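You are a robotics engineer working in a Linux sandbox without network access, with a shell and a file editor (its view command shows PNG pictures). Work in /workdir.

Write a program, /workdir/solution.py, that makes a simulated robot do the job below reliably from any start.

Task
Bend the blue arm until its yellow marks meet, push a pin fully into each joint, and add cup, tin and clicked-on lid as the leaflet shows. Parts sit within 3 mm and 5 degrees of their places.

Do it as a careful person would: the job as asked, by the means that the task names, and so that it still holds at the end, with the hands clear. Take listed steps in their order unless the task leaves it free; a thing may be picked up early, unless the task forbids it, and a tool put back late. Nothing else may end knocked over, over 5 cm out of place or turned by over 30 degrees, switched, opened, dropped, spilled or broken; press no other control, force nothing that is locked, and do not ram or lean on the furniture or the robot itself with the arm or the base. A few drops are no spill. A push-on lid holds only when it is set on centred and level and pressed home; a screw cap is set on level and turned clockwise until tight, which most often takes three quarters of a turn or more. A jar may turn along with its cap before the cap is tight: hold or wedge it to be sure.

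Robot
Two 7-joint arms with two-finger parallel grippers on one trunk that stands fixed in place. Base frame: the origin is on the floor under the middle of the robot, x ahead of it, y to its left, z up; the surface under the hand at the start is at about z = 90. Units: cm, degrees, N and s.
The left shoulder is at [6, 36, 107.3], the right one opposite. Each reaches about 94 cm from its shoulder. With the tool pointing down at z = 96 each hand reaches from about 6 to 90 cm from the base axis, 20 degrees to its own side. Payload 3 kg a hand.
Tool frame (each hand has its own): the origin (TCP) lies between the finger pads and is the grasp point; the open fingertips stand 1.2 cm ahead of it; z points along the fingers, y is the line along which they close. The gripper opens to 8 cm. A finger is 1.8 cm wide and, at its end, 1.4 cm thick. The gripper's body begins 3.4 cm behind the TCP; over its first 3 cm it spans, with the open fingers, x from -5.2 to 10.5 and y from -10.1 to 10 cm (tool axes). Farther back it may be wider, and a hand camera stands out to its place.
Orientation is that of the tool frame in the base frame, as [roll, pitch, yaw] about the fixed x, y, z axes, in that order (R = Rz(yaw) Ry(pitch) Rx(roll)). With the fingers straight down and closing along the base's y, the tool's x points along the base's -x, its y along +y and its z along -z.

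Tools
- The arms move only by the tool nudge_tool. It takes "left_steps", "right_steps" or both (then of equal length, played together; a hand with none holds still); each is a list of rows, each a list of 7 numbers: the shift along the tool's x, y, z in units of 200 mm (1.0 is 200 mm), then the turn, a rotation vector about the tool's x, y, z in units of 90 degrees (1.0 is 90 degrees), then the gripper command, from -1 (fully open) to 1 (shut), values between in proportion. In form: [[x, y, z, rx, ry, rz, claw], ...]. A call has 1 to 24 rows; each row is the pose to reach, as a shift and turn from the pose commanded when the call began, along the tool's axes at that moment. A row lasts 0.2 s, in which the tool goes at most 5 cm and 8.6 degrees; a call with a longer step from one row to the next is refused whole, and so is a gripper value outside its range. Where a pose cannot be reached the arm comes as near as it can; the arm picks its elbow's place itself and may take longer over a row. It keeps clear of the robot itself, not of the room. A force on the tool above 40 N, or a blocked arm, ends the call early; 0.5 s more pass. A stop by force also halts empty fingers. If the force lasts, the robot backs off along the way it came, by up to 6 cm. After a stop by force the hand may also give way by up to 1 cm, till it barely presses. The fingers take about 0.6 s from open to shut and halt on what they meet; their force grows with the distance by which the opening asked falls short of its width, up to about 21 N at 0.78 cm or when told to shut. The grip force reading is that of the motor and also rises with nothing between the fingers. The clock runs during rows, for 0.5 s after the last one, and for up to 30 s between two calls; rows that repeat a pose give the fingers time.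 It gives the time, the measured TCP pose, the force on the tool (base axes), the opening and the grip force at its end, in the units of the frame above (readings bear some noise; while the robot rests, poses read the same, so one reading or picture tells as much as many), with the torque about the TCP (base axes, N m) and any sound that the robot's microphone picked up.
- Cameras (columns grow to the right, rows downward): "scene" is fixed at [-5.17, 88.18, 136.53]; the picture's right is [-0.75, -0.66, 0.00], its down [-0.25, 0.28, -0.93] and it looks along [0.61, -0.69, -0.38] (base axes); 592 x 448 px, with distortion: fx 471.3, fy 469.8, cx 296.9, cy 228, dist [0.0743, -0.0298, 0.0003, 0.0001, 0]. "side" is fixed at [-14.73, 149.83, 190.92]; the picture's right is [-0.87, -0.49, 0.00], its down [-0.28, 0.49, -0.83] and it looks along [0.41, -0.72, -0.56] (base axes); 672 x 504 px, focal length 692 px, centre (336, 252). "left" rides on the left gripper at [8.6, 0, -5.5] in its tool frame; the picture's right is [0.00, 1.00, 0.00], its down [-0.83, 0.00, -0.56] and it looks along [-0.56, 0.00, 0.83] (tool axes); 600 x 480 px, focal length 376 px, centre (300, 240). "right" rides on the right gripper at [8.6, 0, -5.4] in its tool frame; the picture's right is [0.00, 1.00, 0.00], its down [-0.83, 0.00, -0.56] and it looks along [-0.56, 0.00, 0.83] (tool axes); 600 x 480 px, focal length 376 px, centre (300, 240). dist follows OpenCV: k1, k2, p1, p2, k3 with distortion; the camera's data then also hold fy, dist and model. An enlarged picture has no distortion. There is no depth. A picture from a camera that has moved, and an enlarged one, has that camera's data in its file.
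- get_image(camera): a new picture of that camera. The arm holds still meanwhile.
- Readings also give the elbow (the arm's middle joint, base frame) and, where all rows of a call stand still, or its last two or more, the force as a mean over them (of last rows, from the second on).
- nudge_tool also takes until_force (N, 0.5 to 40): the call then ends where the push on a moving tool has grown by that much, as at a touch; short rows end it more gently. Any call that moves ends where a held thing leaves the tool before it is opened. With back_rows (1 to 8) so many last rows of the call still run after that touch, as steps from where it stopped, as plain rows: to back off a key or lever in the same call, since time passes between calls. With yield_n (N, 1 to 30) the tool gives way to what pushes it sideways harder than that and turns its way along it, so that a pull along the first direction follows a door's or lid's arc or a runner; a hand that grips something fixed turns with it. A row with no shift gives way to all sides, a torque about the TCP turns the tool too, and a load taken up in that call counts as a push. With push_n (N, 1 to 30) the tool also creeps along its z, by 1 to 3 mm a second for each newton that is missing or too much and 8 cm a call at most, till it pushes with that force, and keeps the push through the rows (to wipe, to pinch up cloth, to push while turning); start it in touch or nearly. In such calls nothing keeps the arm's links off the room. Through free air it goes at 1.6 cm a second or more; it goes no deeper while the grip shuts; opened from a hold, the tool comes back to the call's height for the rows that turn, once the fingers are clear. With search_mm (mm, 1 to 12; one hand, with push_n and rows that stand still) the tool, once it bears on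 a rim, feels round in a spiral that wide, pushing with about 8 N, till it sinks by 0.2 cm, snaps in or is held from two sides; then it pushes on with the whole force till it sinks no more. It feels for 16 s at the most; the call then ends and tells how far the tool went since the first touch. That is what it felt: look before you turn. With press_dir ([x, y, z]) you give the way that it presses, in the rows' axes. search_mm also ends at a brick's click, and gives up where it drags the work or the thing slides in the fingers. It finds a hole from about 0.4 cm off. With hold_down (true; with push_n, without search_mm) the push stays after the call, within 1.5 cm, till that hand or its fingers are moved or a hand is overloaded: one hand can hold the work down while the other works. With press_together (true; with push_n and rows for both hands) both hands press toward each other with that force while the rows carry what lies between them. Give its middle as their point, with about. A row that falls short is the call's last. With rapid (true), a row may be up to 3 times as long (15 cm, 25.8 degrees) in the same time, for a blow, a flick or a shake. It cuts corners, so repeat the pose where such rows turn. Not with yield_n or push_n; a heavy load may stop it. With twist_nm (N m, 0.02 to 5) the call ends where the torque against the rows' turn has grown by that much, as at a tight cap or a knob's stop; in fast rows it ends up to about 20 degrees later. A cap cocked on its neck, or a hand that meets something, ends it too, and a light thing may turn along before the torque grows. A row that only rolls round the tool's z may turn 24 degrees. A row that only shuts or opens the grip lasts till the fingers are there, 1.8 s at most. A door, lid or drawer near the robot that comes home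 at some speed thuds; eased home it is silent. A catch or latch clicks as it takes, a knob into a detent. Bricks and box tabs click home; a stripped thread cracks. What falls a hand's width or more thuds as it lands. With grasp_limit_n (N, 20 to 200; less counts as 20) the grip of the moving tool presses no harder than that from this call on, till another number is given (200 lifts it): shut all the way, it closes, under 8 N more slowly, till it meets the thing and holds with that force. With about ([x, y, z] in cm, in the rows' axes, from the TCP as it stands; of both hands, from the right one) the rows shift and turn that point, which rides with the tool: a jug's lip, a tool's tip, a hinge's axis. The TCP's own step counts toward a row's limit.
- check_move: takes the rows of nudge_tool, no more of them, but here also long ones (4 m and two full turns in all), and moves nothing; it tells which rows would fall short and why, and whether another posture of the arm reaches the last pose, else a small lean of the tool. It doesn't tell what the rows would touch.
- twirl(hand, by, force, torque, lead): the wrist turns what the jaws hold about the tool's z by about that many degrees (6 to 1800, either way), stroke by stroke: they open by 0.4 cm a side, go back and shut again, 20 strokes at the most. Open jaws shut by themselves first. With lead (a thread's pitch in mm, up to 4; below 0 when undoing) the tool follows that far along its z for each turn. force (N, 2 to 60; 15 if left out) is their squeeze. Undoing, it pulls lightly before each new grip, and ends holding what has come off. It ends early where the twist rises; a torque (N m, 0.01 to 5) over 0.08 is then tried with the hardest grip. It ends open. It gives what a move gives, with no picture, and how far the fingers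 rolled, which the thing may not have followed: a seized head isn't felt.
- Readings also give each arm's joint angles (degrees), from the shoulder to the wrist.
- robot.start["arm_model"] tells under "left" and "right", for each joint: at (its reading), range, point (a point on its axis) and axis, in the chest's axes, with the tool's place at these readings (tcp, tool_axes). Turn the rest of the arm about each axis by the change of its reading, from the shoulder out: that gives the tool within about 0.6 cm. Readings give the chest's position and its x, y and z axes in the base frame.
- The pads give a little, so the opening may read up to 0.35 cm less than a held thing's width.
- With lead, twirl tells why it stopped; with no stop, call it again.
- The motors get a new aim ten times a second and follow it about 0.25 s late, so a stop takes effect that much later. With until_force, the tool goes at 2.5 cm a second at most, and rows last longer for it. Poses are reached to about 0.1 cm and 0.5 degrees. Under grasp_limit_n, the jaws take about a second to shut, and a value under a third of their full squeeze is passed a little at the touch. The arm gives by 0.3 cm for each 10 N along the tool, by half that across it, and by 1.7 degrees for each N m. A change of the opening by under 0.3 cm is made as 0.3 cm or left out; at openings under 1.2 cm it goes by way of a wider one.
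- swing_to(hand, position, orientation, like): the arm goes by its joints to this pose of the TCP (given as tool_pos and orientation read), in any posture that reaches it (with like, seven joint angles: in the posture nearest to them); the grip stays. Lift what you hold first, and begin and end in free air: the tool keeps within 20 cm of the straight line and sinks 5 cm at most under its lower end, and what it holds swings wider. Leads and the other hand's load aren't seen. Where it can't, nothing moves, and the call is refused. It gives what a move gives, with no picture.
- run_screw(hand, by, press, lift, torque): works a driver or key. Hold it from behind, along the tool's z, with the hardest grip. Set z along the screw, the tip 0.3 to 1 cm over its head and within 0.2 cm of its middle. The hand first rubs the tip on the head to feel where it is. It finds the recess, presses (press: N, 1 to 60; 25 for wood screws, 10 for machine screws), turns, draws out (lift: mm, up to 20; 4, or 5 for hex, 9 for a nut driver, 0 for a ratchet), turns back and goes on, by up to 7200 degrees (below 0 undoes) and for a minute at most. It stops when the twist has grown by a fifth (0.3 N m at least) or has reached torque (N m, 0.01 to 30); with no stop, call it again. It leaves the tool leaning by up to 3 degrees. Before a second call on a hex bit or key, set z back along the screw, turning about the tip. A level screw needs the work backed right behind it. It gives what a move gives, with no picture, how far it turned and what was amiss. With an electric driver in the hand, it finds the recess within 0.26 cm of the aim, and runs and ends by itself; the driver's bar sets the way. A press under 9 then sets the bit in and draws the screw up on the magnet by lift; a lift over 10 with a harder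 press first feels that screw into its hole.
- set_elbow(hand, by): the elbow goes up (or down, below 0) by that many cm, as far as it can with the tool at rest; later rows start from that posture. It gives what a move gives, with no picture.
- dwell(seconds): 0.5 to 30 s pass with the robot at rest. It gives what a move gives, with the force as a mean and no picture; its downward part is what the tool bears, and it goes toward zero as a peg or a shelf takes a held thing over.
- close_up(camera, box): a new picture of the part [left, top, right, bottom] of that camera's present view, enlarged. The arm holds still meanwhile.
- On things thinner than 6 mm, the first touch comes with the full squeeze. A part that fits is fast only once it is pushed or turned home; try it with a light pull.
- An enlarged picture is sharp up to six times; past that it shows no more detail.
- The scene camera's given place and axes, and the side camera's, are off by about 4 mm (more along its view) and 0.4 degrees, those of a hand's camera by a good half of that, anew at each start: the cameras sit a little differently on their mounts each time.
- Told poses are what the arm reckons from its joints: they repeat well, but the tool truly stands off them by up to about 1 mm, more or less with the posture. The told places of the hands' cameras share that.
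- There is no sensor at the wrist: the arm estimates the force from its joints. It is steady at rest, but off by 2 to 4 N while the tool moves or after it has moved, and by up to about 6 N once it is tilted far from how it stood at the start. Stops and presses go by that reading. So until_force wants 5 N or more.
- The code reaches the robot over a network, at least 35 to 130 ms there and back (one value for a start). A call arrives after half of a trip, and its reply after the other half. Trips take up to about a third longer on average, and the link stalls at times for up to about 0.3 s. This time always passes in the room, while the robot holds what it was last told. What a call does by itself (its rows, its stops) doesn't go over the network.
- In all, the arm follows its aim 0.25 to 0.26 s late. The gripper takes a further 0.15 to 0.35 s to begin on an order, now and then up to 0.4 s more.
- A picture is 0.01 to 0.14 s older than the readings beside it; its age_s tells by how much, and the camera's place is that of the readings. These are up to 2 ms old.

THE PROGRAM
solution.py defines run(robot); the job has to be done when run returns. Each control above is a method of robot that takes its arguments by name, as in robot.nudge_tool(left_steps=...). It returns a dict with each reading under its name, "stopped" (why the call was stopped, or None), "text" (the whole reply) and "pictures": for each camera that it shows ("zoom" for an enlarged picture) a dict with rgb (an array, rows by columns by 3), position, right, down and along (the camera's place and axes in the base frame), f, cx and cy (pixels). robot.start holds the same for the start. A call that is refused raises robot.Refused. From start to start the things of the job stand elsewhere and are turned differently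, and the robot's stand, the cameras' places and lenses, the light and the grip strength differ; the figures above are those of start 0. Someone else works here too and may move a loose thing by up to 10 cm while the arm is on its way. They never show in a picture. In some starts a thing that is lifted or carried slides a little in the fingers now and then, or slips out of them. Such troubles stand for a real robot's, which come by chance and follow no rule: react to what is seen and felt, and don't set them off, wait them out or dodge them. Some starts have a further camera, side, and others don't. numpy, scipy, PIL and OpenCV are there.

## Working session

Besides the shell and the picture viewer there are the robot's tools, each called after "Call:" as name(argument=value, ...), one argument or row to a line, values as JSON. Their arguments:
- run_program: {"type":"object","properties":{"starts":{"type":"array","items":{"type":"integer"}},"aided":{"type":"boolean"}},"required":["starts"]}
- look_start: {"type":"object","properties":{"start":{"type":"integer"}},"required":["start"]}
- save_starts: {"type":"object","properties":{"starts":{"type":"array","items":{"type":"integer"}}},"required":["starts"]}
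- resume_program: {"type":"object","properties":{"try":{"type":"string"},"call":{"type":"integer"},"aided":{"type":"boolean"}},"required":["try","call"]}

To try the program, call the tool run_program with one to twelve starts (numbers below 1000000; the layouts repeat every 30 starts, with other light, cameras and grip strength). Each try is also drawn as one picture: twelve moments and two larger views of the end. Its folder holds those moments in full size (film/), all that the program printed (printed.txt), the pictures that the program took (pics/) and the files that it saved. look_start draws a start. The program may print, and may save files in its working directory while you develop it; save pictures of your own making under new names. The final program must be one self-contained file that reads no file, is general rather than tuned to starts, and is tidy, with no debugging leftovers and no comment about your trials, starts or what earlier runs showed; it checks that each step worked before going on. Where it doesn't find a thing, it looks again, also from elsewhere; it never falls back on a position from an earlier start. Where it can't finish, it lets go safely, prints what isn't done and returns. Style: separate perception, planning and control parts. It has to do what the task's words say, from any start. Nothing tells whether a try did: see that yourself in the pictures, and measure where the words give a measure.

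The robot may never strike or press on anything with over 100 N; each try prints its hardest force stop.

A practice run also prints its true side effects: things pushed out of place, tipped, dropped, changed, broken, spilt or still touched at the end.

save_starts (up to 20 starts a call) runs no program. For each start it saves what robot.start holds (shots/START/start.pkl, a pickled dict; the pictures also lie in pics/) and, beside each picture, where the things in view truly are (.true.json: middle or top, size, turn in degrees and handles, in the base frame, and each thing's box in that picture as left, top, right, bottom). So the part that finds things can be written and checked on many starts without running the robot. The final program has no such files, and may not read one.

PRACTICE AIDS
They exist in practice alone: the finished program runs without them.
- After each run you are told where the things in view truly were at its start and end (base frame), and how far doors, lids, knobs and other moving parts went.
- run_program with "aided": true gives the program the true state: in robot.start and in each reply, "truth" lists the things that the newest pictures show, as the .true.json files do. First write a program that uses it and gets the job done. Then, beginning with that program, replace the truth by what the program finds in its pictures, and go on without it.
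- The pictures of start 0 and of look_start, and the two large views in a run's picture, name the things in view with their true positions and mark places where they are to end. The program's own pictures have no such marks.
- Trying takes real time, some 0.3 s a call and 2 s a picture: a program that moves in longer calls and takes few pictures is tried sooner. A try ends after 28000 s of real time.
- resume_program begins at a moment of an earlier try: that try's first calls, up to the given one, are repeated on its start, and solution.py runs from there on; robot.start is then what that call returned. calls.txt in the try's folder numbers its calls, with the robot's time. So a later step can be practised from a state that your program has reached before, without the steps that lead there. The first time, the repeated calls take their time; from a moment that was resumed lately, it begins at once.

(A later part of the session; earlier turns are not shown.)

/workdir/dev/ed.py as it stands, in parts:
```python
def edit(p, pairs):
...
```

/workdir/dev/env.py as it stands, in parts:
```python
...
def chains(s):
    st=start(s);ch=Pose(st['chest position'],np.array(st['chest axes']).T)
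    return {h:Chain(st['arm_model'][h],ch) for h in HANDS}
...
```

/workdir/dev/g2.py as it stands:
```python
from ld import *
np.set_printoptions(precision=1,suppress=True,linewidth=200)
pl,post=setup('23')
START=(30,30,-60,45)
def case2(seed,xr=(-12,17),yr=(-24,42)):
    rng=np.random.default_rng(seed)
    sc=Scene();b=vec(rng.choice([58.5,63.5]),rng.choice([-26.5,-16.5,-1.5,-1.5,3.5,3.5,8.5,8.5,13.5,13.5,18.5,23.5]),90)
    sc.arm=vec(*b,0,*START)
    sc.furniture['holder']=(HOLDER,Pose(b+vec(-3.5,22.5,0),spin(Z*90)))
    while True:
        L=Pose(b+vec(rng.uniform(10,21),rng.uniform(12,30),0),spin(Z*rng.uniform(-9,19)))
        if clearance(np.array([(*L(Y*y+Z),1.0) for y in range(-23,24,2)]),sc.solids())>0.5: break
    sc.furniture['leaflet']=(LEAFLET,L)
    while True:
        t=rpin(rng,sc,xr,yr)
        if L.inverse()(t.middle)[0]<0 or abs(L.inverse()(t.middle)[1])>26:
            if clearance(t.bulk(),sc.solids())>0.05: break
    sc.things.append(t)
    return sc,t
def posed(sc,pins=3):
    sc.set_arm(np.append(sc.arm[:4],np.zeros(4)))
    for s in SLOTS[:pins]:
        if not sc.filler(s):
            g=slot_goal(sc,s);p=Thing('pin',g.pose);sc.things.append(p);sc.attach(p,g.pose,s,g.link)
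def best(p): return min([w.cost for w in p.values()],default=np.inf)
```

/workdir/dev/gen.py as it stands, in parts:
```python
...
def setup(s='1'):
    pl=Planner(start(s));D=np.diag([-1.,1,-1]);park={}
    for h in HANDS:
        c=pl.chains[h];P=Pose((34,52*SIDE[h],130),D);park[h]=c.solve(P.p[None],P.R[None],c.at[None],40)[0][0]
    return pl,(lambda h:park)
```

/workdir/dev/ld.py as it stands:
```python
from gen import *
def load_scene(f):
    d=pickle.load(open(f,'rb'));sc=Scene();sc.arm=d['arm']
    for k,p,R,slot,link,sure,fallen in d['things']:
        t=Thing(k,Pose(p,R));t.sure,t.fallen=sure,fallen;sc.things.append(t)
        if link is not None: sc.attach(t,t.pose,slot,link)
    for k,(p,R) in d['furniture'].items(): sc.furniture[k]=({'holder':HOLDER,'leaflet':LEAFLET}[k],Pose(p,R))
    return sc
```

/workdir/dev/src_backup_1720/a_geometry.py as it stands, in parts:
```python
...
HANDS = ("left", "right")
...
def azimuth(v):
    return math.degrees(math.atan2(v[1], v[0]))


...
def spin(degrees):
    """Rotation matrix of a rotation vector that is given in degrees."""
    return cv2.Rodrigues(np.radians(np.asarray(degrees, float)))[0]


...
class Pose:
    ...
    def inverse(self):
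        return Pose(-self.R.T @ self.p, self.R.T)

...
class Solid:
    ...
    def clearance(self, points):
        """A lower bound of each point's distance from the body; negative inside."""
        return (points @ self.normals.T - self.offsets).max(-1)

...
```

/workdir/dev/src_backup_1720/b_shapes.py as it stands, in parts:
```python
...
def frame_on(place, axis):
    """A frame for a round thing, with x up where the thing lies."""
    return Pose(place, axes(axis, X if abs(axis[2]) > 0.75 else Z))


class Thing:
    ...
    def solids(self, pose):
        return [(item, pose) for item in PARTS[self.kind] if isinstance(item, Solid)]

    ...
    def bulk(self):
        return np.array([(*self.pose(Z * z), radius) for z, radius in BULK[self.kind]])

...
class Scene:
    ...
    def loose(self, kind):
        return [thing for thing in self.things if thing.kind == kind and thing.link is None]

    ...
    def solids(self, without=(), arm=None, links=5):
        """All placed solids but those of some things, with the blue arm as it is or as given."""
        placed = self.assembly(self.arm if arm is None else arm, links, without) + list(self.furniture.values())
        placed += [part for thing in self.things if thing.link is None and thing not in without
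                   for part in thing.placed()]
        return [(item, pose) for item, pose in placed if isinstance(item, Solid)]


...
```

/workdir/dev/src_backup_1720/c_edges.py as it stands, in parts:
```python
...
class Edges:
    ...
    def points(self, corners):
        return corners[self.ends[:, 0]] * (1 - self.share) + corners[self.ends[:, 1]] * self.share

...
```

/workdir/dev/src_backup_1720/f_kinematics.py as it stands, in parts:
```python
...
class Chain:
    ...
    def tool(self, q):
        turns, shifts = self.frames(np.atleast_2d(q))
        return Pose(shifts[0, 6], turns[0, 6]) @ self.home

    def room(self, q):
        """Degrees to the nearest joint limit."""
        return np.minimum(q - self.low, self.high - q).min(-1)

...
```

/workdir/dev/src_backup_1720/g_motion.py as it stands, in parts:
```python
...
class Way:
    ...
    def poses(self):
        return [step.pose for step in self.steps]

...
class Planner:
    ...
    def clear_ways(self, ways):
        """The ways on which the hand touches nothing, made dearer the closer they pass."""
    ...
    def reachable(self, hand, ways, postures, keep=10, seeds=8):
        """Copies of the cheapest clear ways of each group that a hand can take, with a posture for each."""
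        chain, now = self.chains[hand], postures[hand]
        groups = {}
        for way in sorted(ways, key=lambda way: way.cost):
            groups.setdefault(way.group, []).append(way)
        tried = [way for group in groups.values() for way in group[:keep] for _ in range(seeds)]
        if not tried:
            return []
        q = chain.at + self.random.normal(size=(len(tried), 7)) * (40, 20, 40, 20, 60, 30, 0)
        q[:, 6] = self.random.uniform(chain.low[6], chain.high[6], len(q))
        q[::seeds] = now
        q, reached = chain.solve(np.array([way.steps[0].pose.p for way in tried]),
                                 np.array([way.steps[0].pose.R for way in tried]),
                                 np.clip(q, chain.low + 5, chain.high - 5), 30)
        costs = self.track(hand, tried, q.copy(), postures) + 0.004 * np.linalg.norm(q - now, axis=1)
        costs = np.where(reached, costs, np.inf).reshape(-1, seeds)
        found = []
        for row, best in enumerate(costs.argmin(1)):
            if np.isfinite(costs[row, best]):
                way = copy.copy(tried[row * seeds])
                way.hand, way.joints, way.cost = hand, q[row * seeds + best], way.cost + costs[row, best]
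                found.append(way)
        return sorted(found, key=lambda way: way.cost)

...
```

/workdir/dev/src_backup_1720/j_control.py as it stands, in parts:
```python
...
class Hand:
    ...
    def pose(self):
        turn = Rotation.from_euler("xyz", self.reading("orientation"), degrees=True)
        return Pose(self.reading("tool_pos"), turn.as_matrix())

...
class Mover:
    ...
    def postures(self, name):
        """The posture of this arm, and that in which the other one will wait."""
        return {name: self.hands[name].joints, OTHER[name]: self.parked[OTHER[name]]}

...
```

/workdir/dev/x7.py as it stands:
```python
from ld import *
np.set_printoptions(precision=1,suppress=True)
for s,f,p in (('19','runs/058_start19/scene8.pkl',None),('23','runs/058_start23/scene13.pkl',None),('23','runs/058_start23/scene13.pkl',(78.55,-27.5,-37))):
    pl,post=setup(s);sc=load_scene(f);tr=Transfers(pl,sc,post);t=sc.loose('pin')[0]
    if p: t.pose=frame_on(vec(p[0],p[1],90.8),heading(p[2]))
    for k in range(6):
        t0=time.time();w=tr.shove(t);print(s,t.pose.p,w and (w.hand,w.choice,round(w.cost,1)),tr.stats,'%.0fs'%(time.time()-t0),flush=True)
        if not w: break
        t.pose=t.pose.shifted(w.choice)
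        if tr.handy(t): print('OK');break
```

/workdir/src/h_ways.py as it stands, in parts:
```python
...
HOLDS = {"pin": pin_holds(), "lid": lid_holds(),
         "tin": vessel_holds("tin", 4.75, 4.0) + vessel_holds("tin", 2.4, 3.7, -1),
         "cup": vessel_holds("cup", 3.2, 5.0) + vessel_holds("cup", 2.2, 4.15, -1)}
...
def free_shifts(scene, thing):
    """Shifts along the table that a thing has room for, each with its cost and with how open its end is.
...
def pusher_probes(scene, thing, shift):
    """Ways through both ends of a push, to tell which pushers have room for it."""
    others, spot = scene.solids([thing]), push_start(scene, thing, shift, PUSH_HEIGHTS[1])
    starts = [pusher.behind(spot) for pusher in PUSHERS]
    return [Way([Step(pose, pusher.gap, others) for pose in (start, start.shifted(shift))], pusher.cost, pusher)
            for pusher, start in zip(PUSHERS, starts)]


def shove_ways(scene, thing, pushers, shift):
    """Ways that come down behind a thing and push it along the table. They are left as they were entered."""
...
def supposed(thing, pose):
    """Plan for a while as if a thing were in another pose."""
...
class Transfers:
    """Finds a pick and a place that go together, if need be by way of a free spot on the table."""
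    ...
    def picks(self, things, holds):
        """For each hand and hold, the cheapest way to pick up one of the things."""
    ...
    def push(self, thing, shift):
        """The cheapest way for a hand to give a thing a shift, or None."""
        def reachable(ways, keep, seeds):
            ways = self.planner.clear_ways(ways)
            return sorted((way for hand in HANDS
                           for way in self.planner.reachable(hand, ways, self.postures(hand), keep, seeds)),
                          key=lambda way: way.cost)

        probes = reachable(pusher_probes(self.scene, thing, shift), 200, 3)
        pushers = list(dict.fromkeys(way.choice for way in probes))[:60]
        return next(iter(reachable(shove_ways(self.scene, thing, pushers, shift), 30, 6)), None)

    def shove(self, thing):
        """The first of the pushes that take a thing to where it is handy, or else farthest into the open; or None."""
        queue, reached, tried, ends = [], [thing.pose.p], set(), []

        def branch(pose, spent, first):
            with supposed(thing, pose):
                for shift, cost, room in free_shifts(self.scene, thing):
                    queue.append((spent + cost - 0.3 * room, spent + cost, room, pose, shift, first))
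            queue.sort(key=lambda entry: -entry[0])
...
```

```bash
cd /workdir/dev; python3 - <<'E'
from ed import edit
edit('f_kinematics.py',[('''    def room(self, q):''','''    def within_reach(self, poses):
        """Whether the arm is long enough for all of some tool poses. Its wrist may stand anywhere round the tool."""
        shoulder, elbow, wrist = self.points[[1, 3, 4]]
        x, y, z = np.array([(shoulder - pose.p) @ pose.R for pose in poses]).T
        u, v, w = self.home.inverse()(wrist)
        span = np.hypot(np.hypot(x, y) - math.hypot(u, v), z - w).max()
        return span < math.dist(shoulder, elbow) + math.dist(elbow, wrist)

    def room(self, q):''')])
edit('g_motion.py',[('''            groups.setdefault(way.group, []).append(way)
        tried = [way for group in groups.values() for way in group[:keep] for _ in range(seeds)]
''','''            group = groups.setdefault(way.group, [])
            if len(group) < keep and chain.within_reach(way.poses):
                group.append(way)
        tried = [way for group in groups.values() for way in group for _ in range(seeds)]
''')])
E
cat > x8.py <<'E'
from ld import *
np.set_printoptions(precision=1,suppress=True)
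pl,post=setup('23');c=pl.chains['right'];print(c.points,c.home.inverse()(c.points[4]),math.dist(c.points[1],c.points[3]),math.dist(c.points[3],c.points[4]))
rng=np.random.default_rng(0);q=rng.uniform(c.low,c.high,(3000,7));print(np.mean([c.within_reach([c.tool(a)]) for a in q]))
sc=load_scene('runs/058_start23/scene13.pkl');tr=Transfers(pl,sc,post);t=sc.loose('pin')[0]
for shift,_,_ in free_shifts(sc,t):
    if np.linalg.norm(shift)>5: continue
    t0=time.time();p=pusher_probes(sc,t,shift);t1=time.time();w=pl.clear_ways(p);t2=time.time()
    r=[len(pl.reachable('right',w,post('right'),k,s)) for k,s in ((200,3),(1000,2),(1000,6))]
    print(shift,len(w),sum(c.within_reach(x.poses) for x in w),r,bool(tr.push(t,shift)),'%.2f %.2f'%(t1-t0,t2-t1))
E
OMP_NUM_THREADS=1 python3 x8.py
```

```text
[[  6.  -36.  107.3]
 [  6.  -36.  107.3]
 [-11.6 -32.8 133.4]
 [ -5.  -34.6 138. ]
 [ 32.6 -44.4 143.7]
 [ 32.6 -44.4 143.7]
 [ 41.1 -46.5 133. ]] [  8.5   2.1 -20.7] 32.66130745885264 39.284780264468736
1.0
[ 0.2 -4.   0. ] 1233 719 [0, 4, 11] False 0.03 0.12
[ 1.4 -3.7  0. ] 1218 696 [0, 2, 8] False 0.03 0.11
[ 2.5 -3.1  0. ] 1199 666 [0, 5, 8] False 0.04 0.13
[ 3.4 -2.2  0. ] 1181 638 [0, 6, 7] False 0.04 0.12
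[ 3.9 -1.   0. ] 1161 612 [0, 4, 8] False 0.03 0.12
[4.  0.2 0. ] 1164 612 [0, 4, 6] False 0.03 0.12
[3.7 1.4 0. ] 1167 618 [0, 5, 7] False 0.03 0.11
[3.1 2.5 0. ] 1180 649 [0, 6, 9] False 0.03 0.11
[2.2 3.4 0. ] 1186 676 [0, 13, 17] False 0.03 0.12
[1.  3.9 0. ] 1215 725 [0, 20, 30] False 0.03 0.12
[-0.2  4.   0. ] 1237 697 [0, 18, 30] False 0.03 0.10
[-1.4  3.7  0. ] 1240 619 [0, 10, 17] False 0.05 0.11
[-2.5  3.1  0. ] 1236 584 [1, 3, 4] True 0.03 0.11
[-3.4  2.2  0. ] 1227 593 [0, 3, 6] False 0.03 0.10
[-3.9  1.   0. ] 1221 587 [0, 3, 4] False 0.03 0.11
[-4.  -0.2  0. ] 1218 600 [0, 3, 6] False 0.03 0.11
[-3.7 -1.4  0. ] 1225 609 [0, 3, 3] False 0.03 0.11
[-3.1 -2.5  0. ] 1227 642 [0, 4, 6] False 0.03 0.10
[-2.2 -3.4  0. ] 1231 668 [0, 4, 7] False 0.03 0.11
[-1.  -3.9  0. ] 1233 708 [1, 10, 8] False 0.03 0.11
```

```bash
cd /workdir/dev; python3 - <<'E'
from ed import edit
edit('h_ways.py',[(('''        def reachable(ways, keep, seeds):
            ways = self.planner.clear_ways(ways)''','''    def shove(self'''),'''        def reachable(ways, keep, seeds):
            return sorted((way for hand in HANDS
                           for way in self.planner.reachable(hand, ways, self.postures(hand), keep, seeds)),
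                          key=lambda way: way.cost)

        probes = self.planner.clear_ways(pusher_probes(self.scene, thing, shift))
        for keep in (60, len(probes)):
            pushers = list(dict.fromkeys(way.choice for way in reachable(probes, keep, 3)))[:40]
            for way in reachable(self.planner.clear_ways(shove_ways(self.scene, thing, pushers, shift)), 40, 6):
                return way
        return None

''')])
E
cat > x9.py <<'E'
from g2 import *
def real_like(sc,t):
    L=sc.furniture['leaflet'][1];m=t.pose(Z*1.8);l=L.inverse()(m)
    return np.hypot(max(0,-l[0]),max(0,abs(l[1])-21))>5.5 and clearance(np.array([[*m,0]]),[sc.furniture['holder']])>2.3
seeds=sorted(int(l.split()[0]) for f in ('dev/x5_0.txt','dev/x5_1.txt') for l in open(f) if 'late inf' in l)
seeds=[s for s in seeds if real_like(*case2(s))]
if __name__=='__main__':
  print(len(seeds))
  for seed in seeds[int(sys.argv[1])::2]:
    sc,t=case2(seed);posed(sc);tr=Transfers(pl,sc,post);rng=np.random.default_rng(seed)
    txt=f"{seed} {sc.arm[:2]} {(t.pose(Z*1.8)-sc.arm[:3])[:2].round(0)} {azimuth(t.pose.z):.0f}";t0=time.time();ok=False
    for k in range(4):
        w=tr.shove(t)
        if not w: txt+=f' none{tr.stats}';break
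        txt+=f' {w.hand[0]}{w.choice[:2].round(0)}{tr.stats}'
        if tr.stats[0]<0: break
        for j in range(9):
            p=frame_on(t.pose.p+w.choice+np.append(rng.normal(size=2)*0.7,0),spin(Z*rng.normal()*15)@t.pose.z)
            with supposed(t,p): good=clearance(t.bulk(),sc.solids([t]))>0
            if good: break
        t.pose=p
        if tr.picks([t],HOLDS['pin']): ok=True;break
    print(txt,'OK' if ok else 'FAIL','%.0fs'%(time.time()-t0),flush=True)
E
export OMP_NUM_THREADS=1 OPENBLAS_NUM_THREADS=1; python3 x7.py; (timeout 1500 python3 x9.py 0 > x9_0.txt 2>&1 & timeout 1500 python3 x9.py 1 > x9_1.txt 2>&1 &) ; sleep 400; cat x9_?.txt
```

```text
19 [63.7 29.8 90.8] ('left', array([0.7, 3.9, 0. ]), np.float64(4.6)) (14, 1) 3s
OK
23 [ 83.7 -38.3  90.8] ('right', array([-1.8, -6.8,  0. ]), np.float64(4.7)) (47, 19) 56s
23 [ 81.9 -45.1  90.8] ('right', array([  0.6, -11. ,   0. ]), np.float64(5.7)) (4, 4) 8s
OK
23 [ 78.5 -27.5  90.8] ('right', array([-3.2, 10.5,  0. ]), np.float64(4.7)) (16, 13) 13s
OK
86
4 [63.5 23.5] [17.  0.] -76 none(-32, 1) FAIL 6s
41 [63.5 23.5] [13. -2.] -96 l[-2.  3.](31, 7) l[ 4. -0.](39, 13) l[-1.  4.](13, 7) l[-1. 11.](2, 2) OK 51s
66 [63.5 23.5] [ 13. -17.] 170 r[ -2. -11.](1, 1) OK 1s
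82 [63.5 23.5] [15. -9.] 147 none(-41, 1) FAIL 28s
87 [63.5  8.5] [-7. 12.] 154 r[-10.   5.](1, 1) OK 3s
91 [63.5 -1.5] [14. -5.] -59 none(-35, 1) FAIL 17s
99 [63.5  8.5] [14.  5.] 163 l[-0.  7.](3, 3) OK 3s
106 [63.5 23.5] [ -3. -20.] 69 l[ -1. -11.](5, 1) OK 5s
124 [63.5 13.5] [ 15. -12.] -124 r[2. 3.](108, 9) l[ 1. -4.](79, 8) r[ -4. -10.](33, 8) OK 188s
129 [63.5  3.5] [15. -5.] 129 none(-41, 1) FAIL 30s
132 [ 63.5 -16.5] [ 6. 12.] -59 l[6. 4.](1, 1) OK 3s
144 [58.5 13.5] [ 11. -12.] 24 r[  4. -10.](1, 1) OK 2s
151 [63.5  3.5] [  2. -24.] 170 r[ -2. -11.](1, 1) OK 2s
158 [58.5 23.5] [17. -1.] -92 l[0. 4.](51, 6) l[-0. -4.](-44, 2) FAIL 43s
180 [58.5  8.5] [ 13. -11.] -14 r[ 7. -8.](5, 3) OK 4s
192 [63.5  8.5] [ -2. -20.] 35 r[ 6. -9.](6, 1) OK 5s
200 [58.5  8.5] [ 4. 11.] -154 l[4. 2.](1, 1) OK 3s
86
23 [58.5 13.5] [ -2. -20.] 149 l[ 9. -6.](7, 1) OK 5s
44 [ 63.5 -16.5] [ 13. -13.] 58 r[  4. -10.](7, 6) OK 7s
76 [63.5 13.5] [-10.  -3.] 68 l[-10.   4.](1, 1) OK 4s
85 [ 63.5 -26.5] [11. -9.] -43 none(-25, 1) FAIL 11s
90 [63.5  3.5] [-8. 22.] -109 l[-0. -4.](24, 1) l[0. 4.](80, 4) OK 18s
96 [63.5 13.5] [  8. -18.] -169 r[  2. -11.](1, 1) OK 2s
101 [58.5 23.5] [16. -9.] 131 r[-2.  4.](-68, 2) FAIL 57s
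107 [58.5  8.5] [ -6. -21.] 83 r[-11.   1.](1, 1) OK 4s
127 [ 63.5 -26.5] [ -4. -21.] -67 r[-8. -7.](2, 1) OK 3s
130 [63.5  3.5] [  1. -23.] -89 r[ -3. -11.](3, 1) OK 3s
143 [63.5  3.5] [14.  2.] -105 l[-1. 11.](8, 5) OK 8s
146 [63.5 13.5] [ -0. -21.] -4 r[-11.   1.](3, 1) OK 4s
155 [58.5 -1.5] [ 14. -15.] -11 r[  1. -11.](2, 2) OK 3s
169 [63.5  3.5] [ 16. -18.] -36 r[ -3. -10.](4, 4) OK 5s
186 [58.5  8.5] [16. -7.] -140 r[  4. -10.](5, 4) OK 7s
199 [58.5 13.5] [ 15. -13.] -14 r[  1. -11.](1, 1) OK 2s
204 [63.5  8.5] [ -6. -20.] 4 l[-8. -7.](3, 1) OK 5s
218 [63.5 23.5] [ 16. -12.] 63 none(-46, 1) FAIL 34s
225 [63.5  8.5] [14.  2.] -124 none(-25, 1) FAIL 5s
231 [58.5  8.5] [ 15. -12.] 49 r[ 6. -9.](1, 1) r[-3. -3.](1, 1) OK 5s
248 [63.5  8.5] [14. -3.] 8 l[-2. -4.](-35, 2) FAIL 20s
250 [58.5 -1.5] [ 12. -14.] 8 r[  2. -11.](2, 1) OK 3s
261 [58.5  3.5] [10. -2.] -88 none(-22, 1) FAIL 10s
265 [63.5 -1.5] [ -7. -21.] -69 l[-10.  -4.](1, 1) OK 5s
275 [58.5 23.5] [11.  5.] -41 l[ 1. 11.](2, 2) OK 3s
282 [63.5  8.5] [ 10. -12.] -66 r[3. 3.](-63, 4) FAIL 32s
295 [ 58.5 -16.5] [13.  5.] 2 r[-0.  4.](10, 10) OK 11s
304 [63.5  8.5] [ 11. -14.] 76 r[ 7. -8.](4, 2) OK 4s
311 [ 58.5 -16.5] [16. -4.] -135 r[  5. -10.](2, 1) r[-3. -3.](1, 1) OK 6s
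319 [63.5 -1.5] [11. -3.] -113 l[-0. -4.](-34, 2) FAIL 16s
342 [63.5  8.5] [ 9. 14.] -108 l[1. 4.](1, 1) OK 3s
359 [58.5  3.5] [12. -6.] -66 l[ 3. -6.](14, 3) OK 14s
394 [58.5 13.5] [ 1. 25.] 63 l[ 1. -7.](14, 4) l[ 2. 11.](18, 6) l[-5. 10.](1, 1) OK 16s
404 [63.5 -1.5] [ -1. -22.] 147 r[-6. -9.](1, 1) OK 2s
409 [58.5 -1.5] [-10.  -2.] 69 l[-10.   4.](1, 1) OK 4s
419 [63.5 23.5] [  2. -21.] 125 r[-9. -6.](4, 1) OK 4s
434 [63.5 -1.5] [12.  4.] 23 l[1. 4.](5, 4) OK 4s
448 [ 63.5 -26.5] [ 11. -13.] 71 r[ 7. -2.](15, 7) r[ -3. -11.](4, 3) OK 16s
463 [63.5 18.5] [13. -6.] -148 none(-20, 1) FAIL 9s
```

```bash
cd /workdir; ls; ls src dev; cat build.sh final.sh; wc -l src/*; ps aux | grep python | head
```

```text
__pycache__
build.sh
dev
final.sh
mont.py
pics
runs
shots
solution.py
src
start0
tab.py
dev:
ba0.py
c1.py
c10.py
c11.py
c12.py
c13.py
c14.py
c15.py
c16.py
c2.py
c3.py
c4.py
c5.py
c6.py
c7.py
c8.py
c9.py
cam.npy
cast.py
data.py
e1.py
e2.py
e3.py
e4.py
e5.py
e6.py
e7.py
e8.py
ed.py
env.py
fitpin.py
fitrev.py
fitshape.py
g2.py
gen.py
gh1.py
gh2.py
gh3.py
gh4.py
gh5.py
gh6.py
gh7.py
handview.py
hard.txt
hardset.py
ih1.py
ih10.py
ih11.py
ih12.py
ih13.py
ih2.py
ih3.py
ih4.py
ih5.py
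ih6.py
ih7.py
ih8.py
ih9.py
ihdata.py
ik1.py
ld.py
lib0.py
lib1.py
log.py
null1.py
ov.py
ov2.py
ov3.py
s_cup.py
s_cup2.py
s_drop.py
s_hop.py
s_lid.py
s_search.py
s_see.py
shape.json
shape0.py
sl.sh
solution_036.py
src_backup_1030
src_backup_1410
src_backup_1720
sv13.py
sv13b.py
sv14.py
sv15.py
sv16.py
sw1.py
sw2.py
sw3.py
sw4.py
sw5.py
sw6.py
sw7.py
sw8.py
t1.py
t2.py
t3.py
t4.py
tb.py
tc.py
tf.py
th.py
th1.py
th2.py
th3.py
th4.py
th5.py
tpick.py
tpin0.py
tpin1.py
tplan.py
tq.py
tr.py
tscene.py
tv.py
tv2.py
util.py
v1.py
x1.py
x2.py
x3.py
x4.py
x5.py
x5_0.txt
x5_1.txt
x6.py
x7.py
x8.py
x9.py
x9_0.txt
x9_1.txt

src:
a_geometry.py
b_shapes.py
c_edges.py
d_find.py
d_parts.py
e_tracker.py
f_kinematics.py
g_motion.py
g_move_looks.py
h_ways.py
j_control.py
k_job.py
cd /workdir; cat src/*.py dev/log.py > solution.py; python3 -m py_compile solution.py
#!/bin/sh
cd /workdir; cat src/*.py | grep -v '^ *log(\|# dev$' > solution.py
   222 src/a_geometry.py
   239 src/b_shapes.py
   231 src/c_edges.py
   104 src/d_find.py
   117 src/d_parts.py
   235 src/e_tracker.py
    72 src/f_kinematics.py
   286 src/g_motion.py
    27 src/g_move_looks.py
   497 src/h_ways.py
   175 src/j_control.py
   510 src/k_job.py
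  2715 total
agent    13775  0.0  0.0   7696  3252 ?        S    17:11   0:00 timeout 1500 python3 x9.py 0
agent    13776  0.0  0.0   7696  3252 ?        S    17:11   0:00 timeout 1500 python3 x9.py 1
agent    13802  0.0  0.0   4320  2684 ?        S    17:18   0:00 grep python
```

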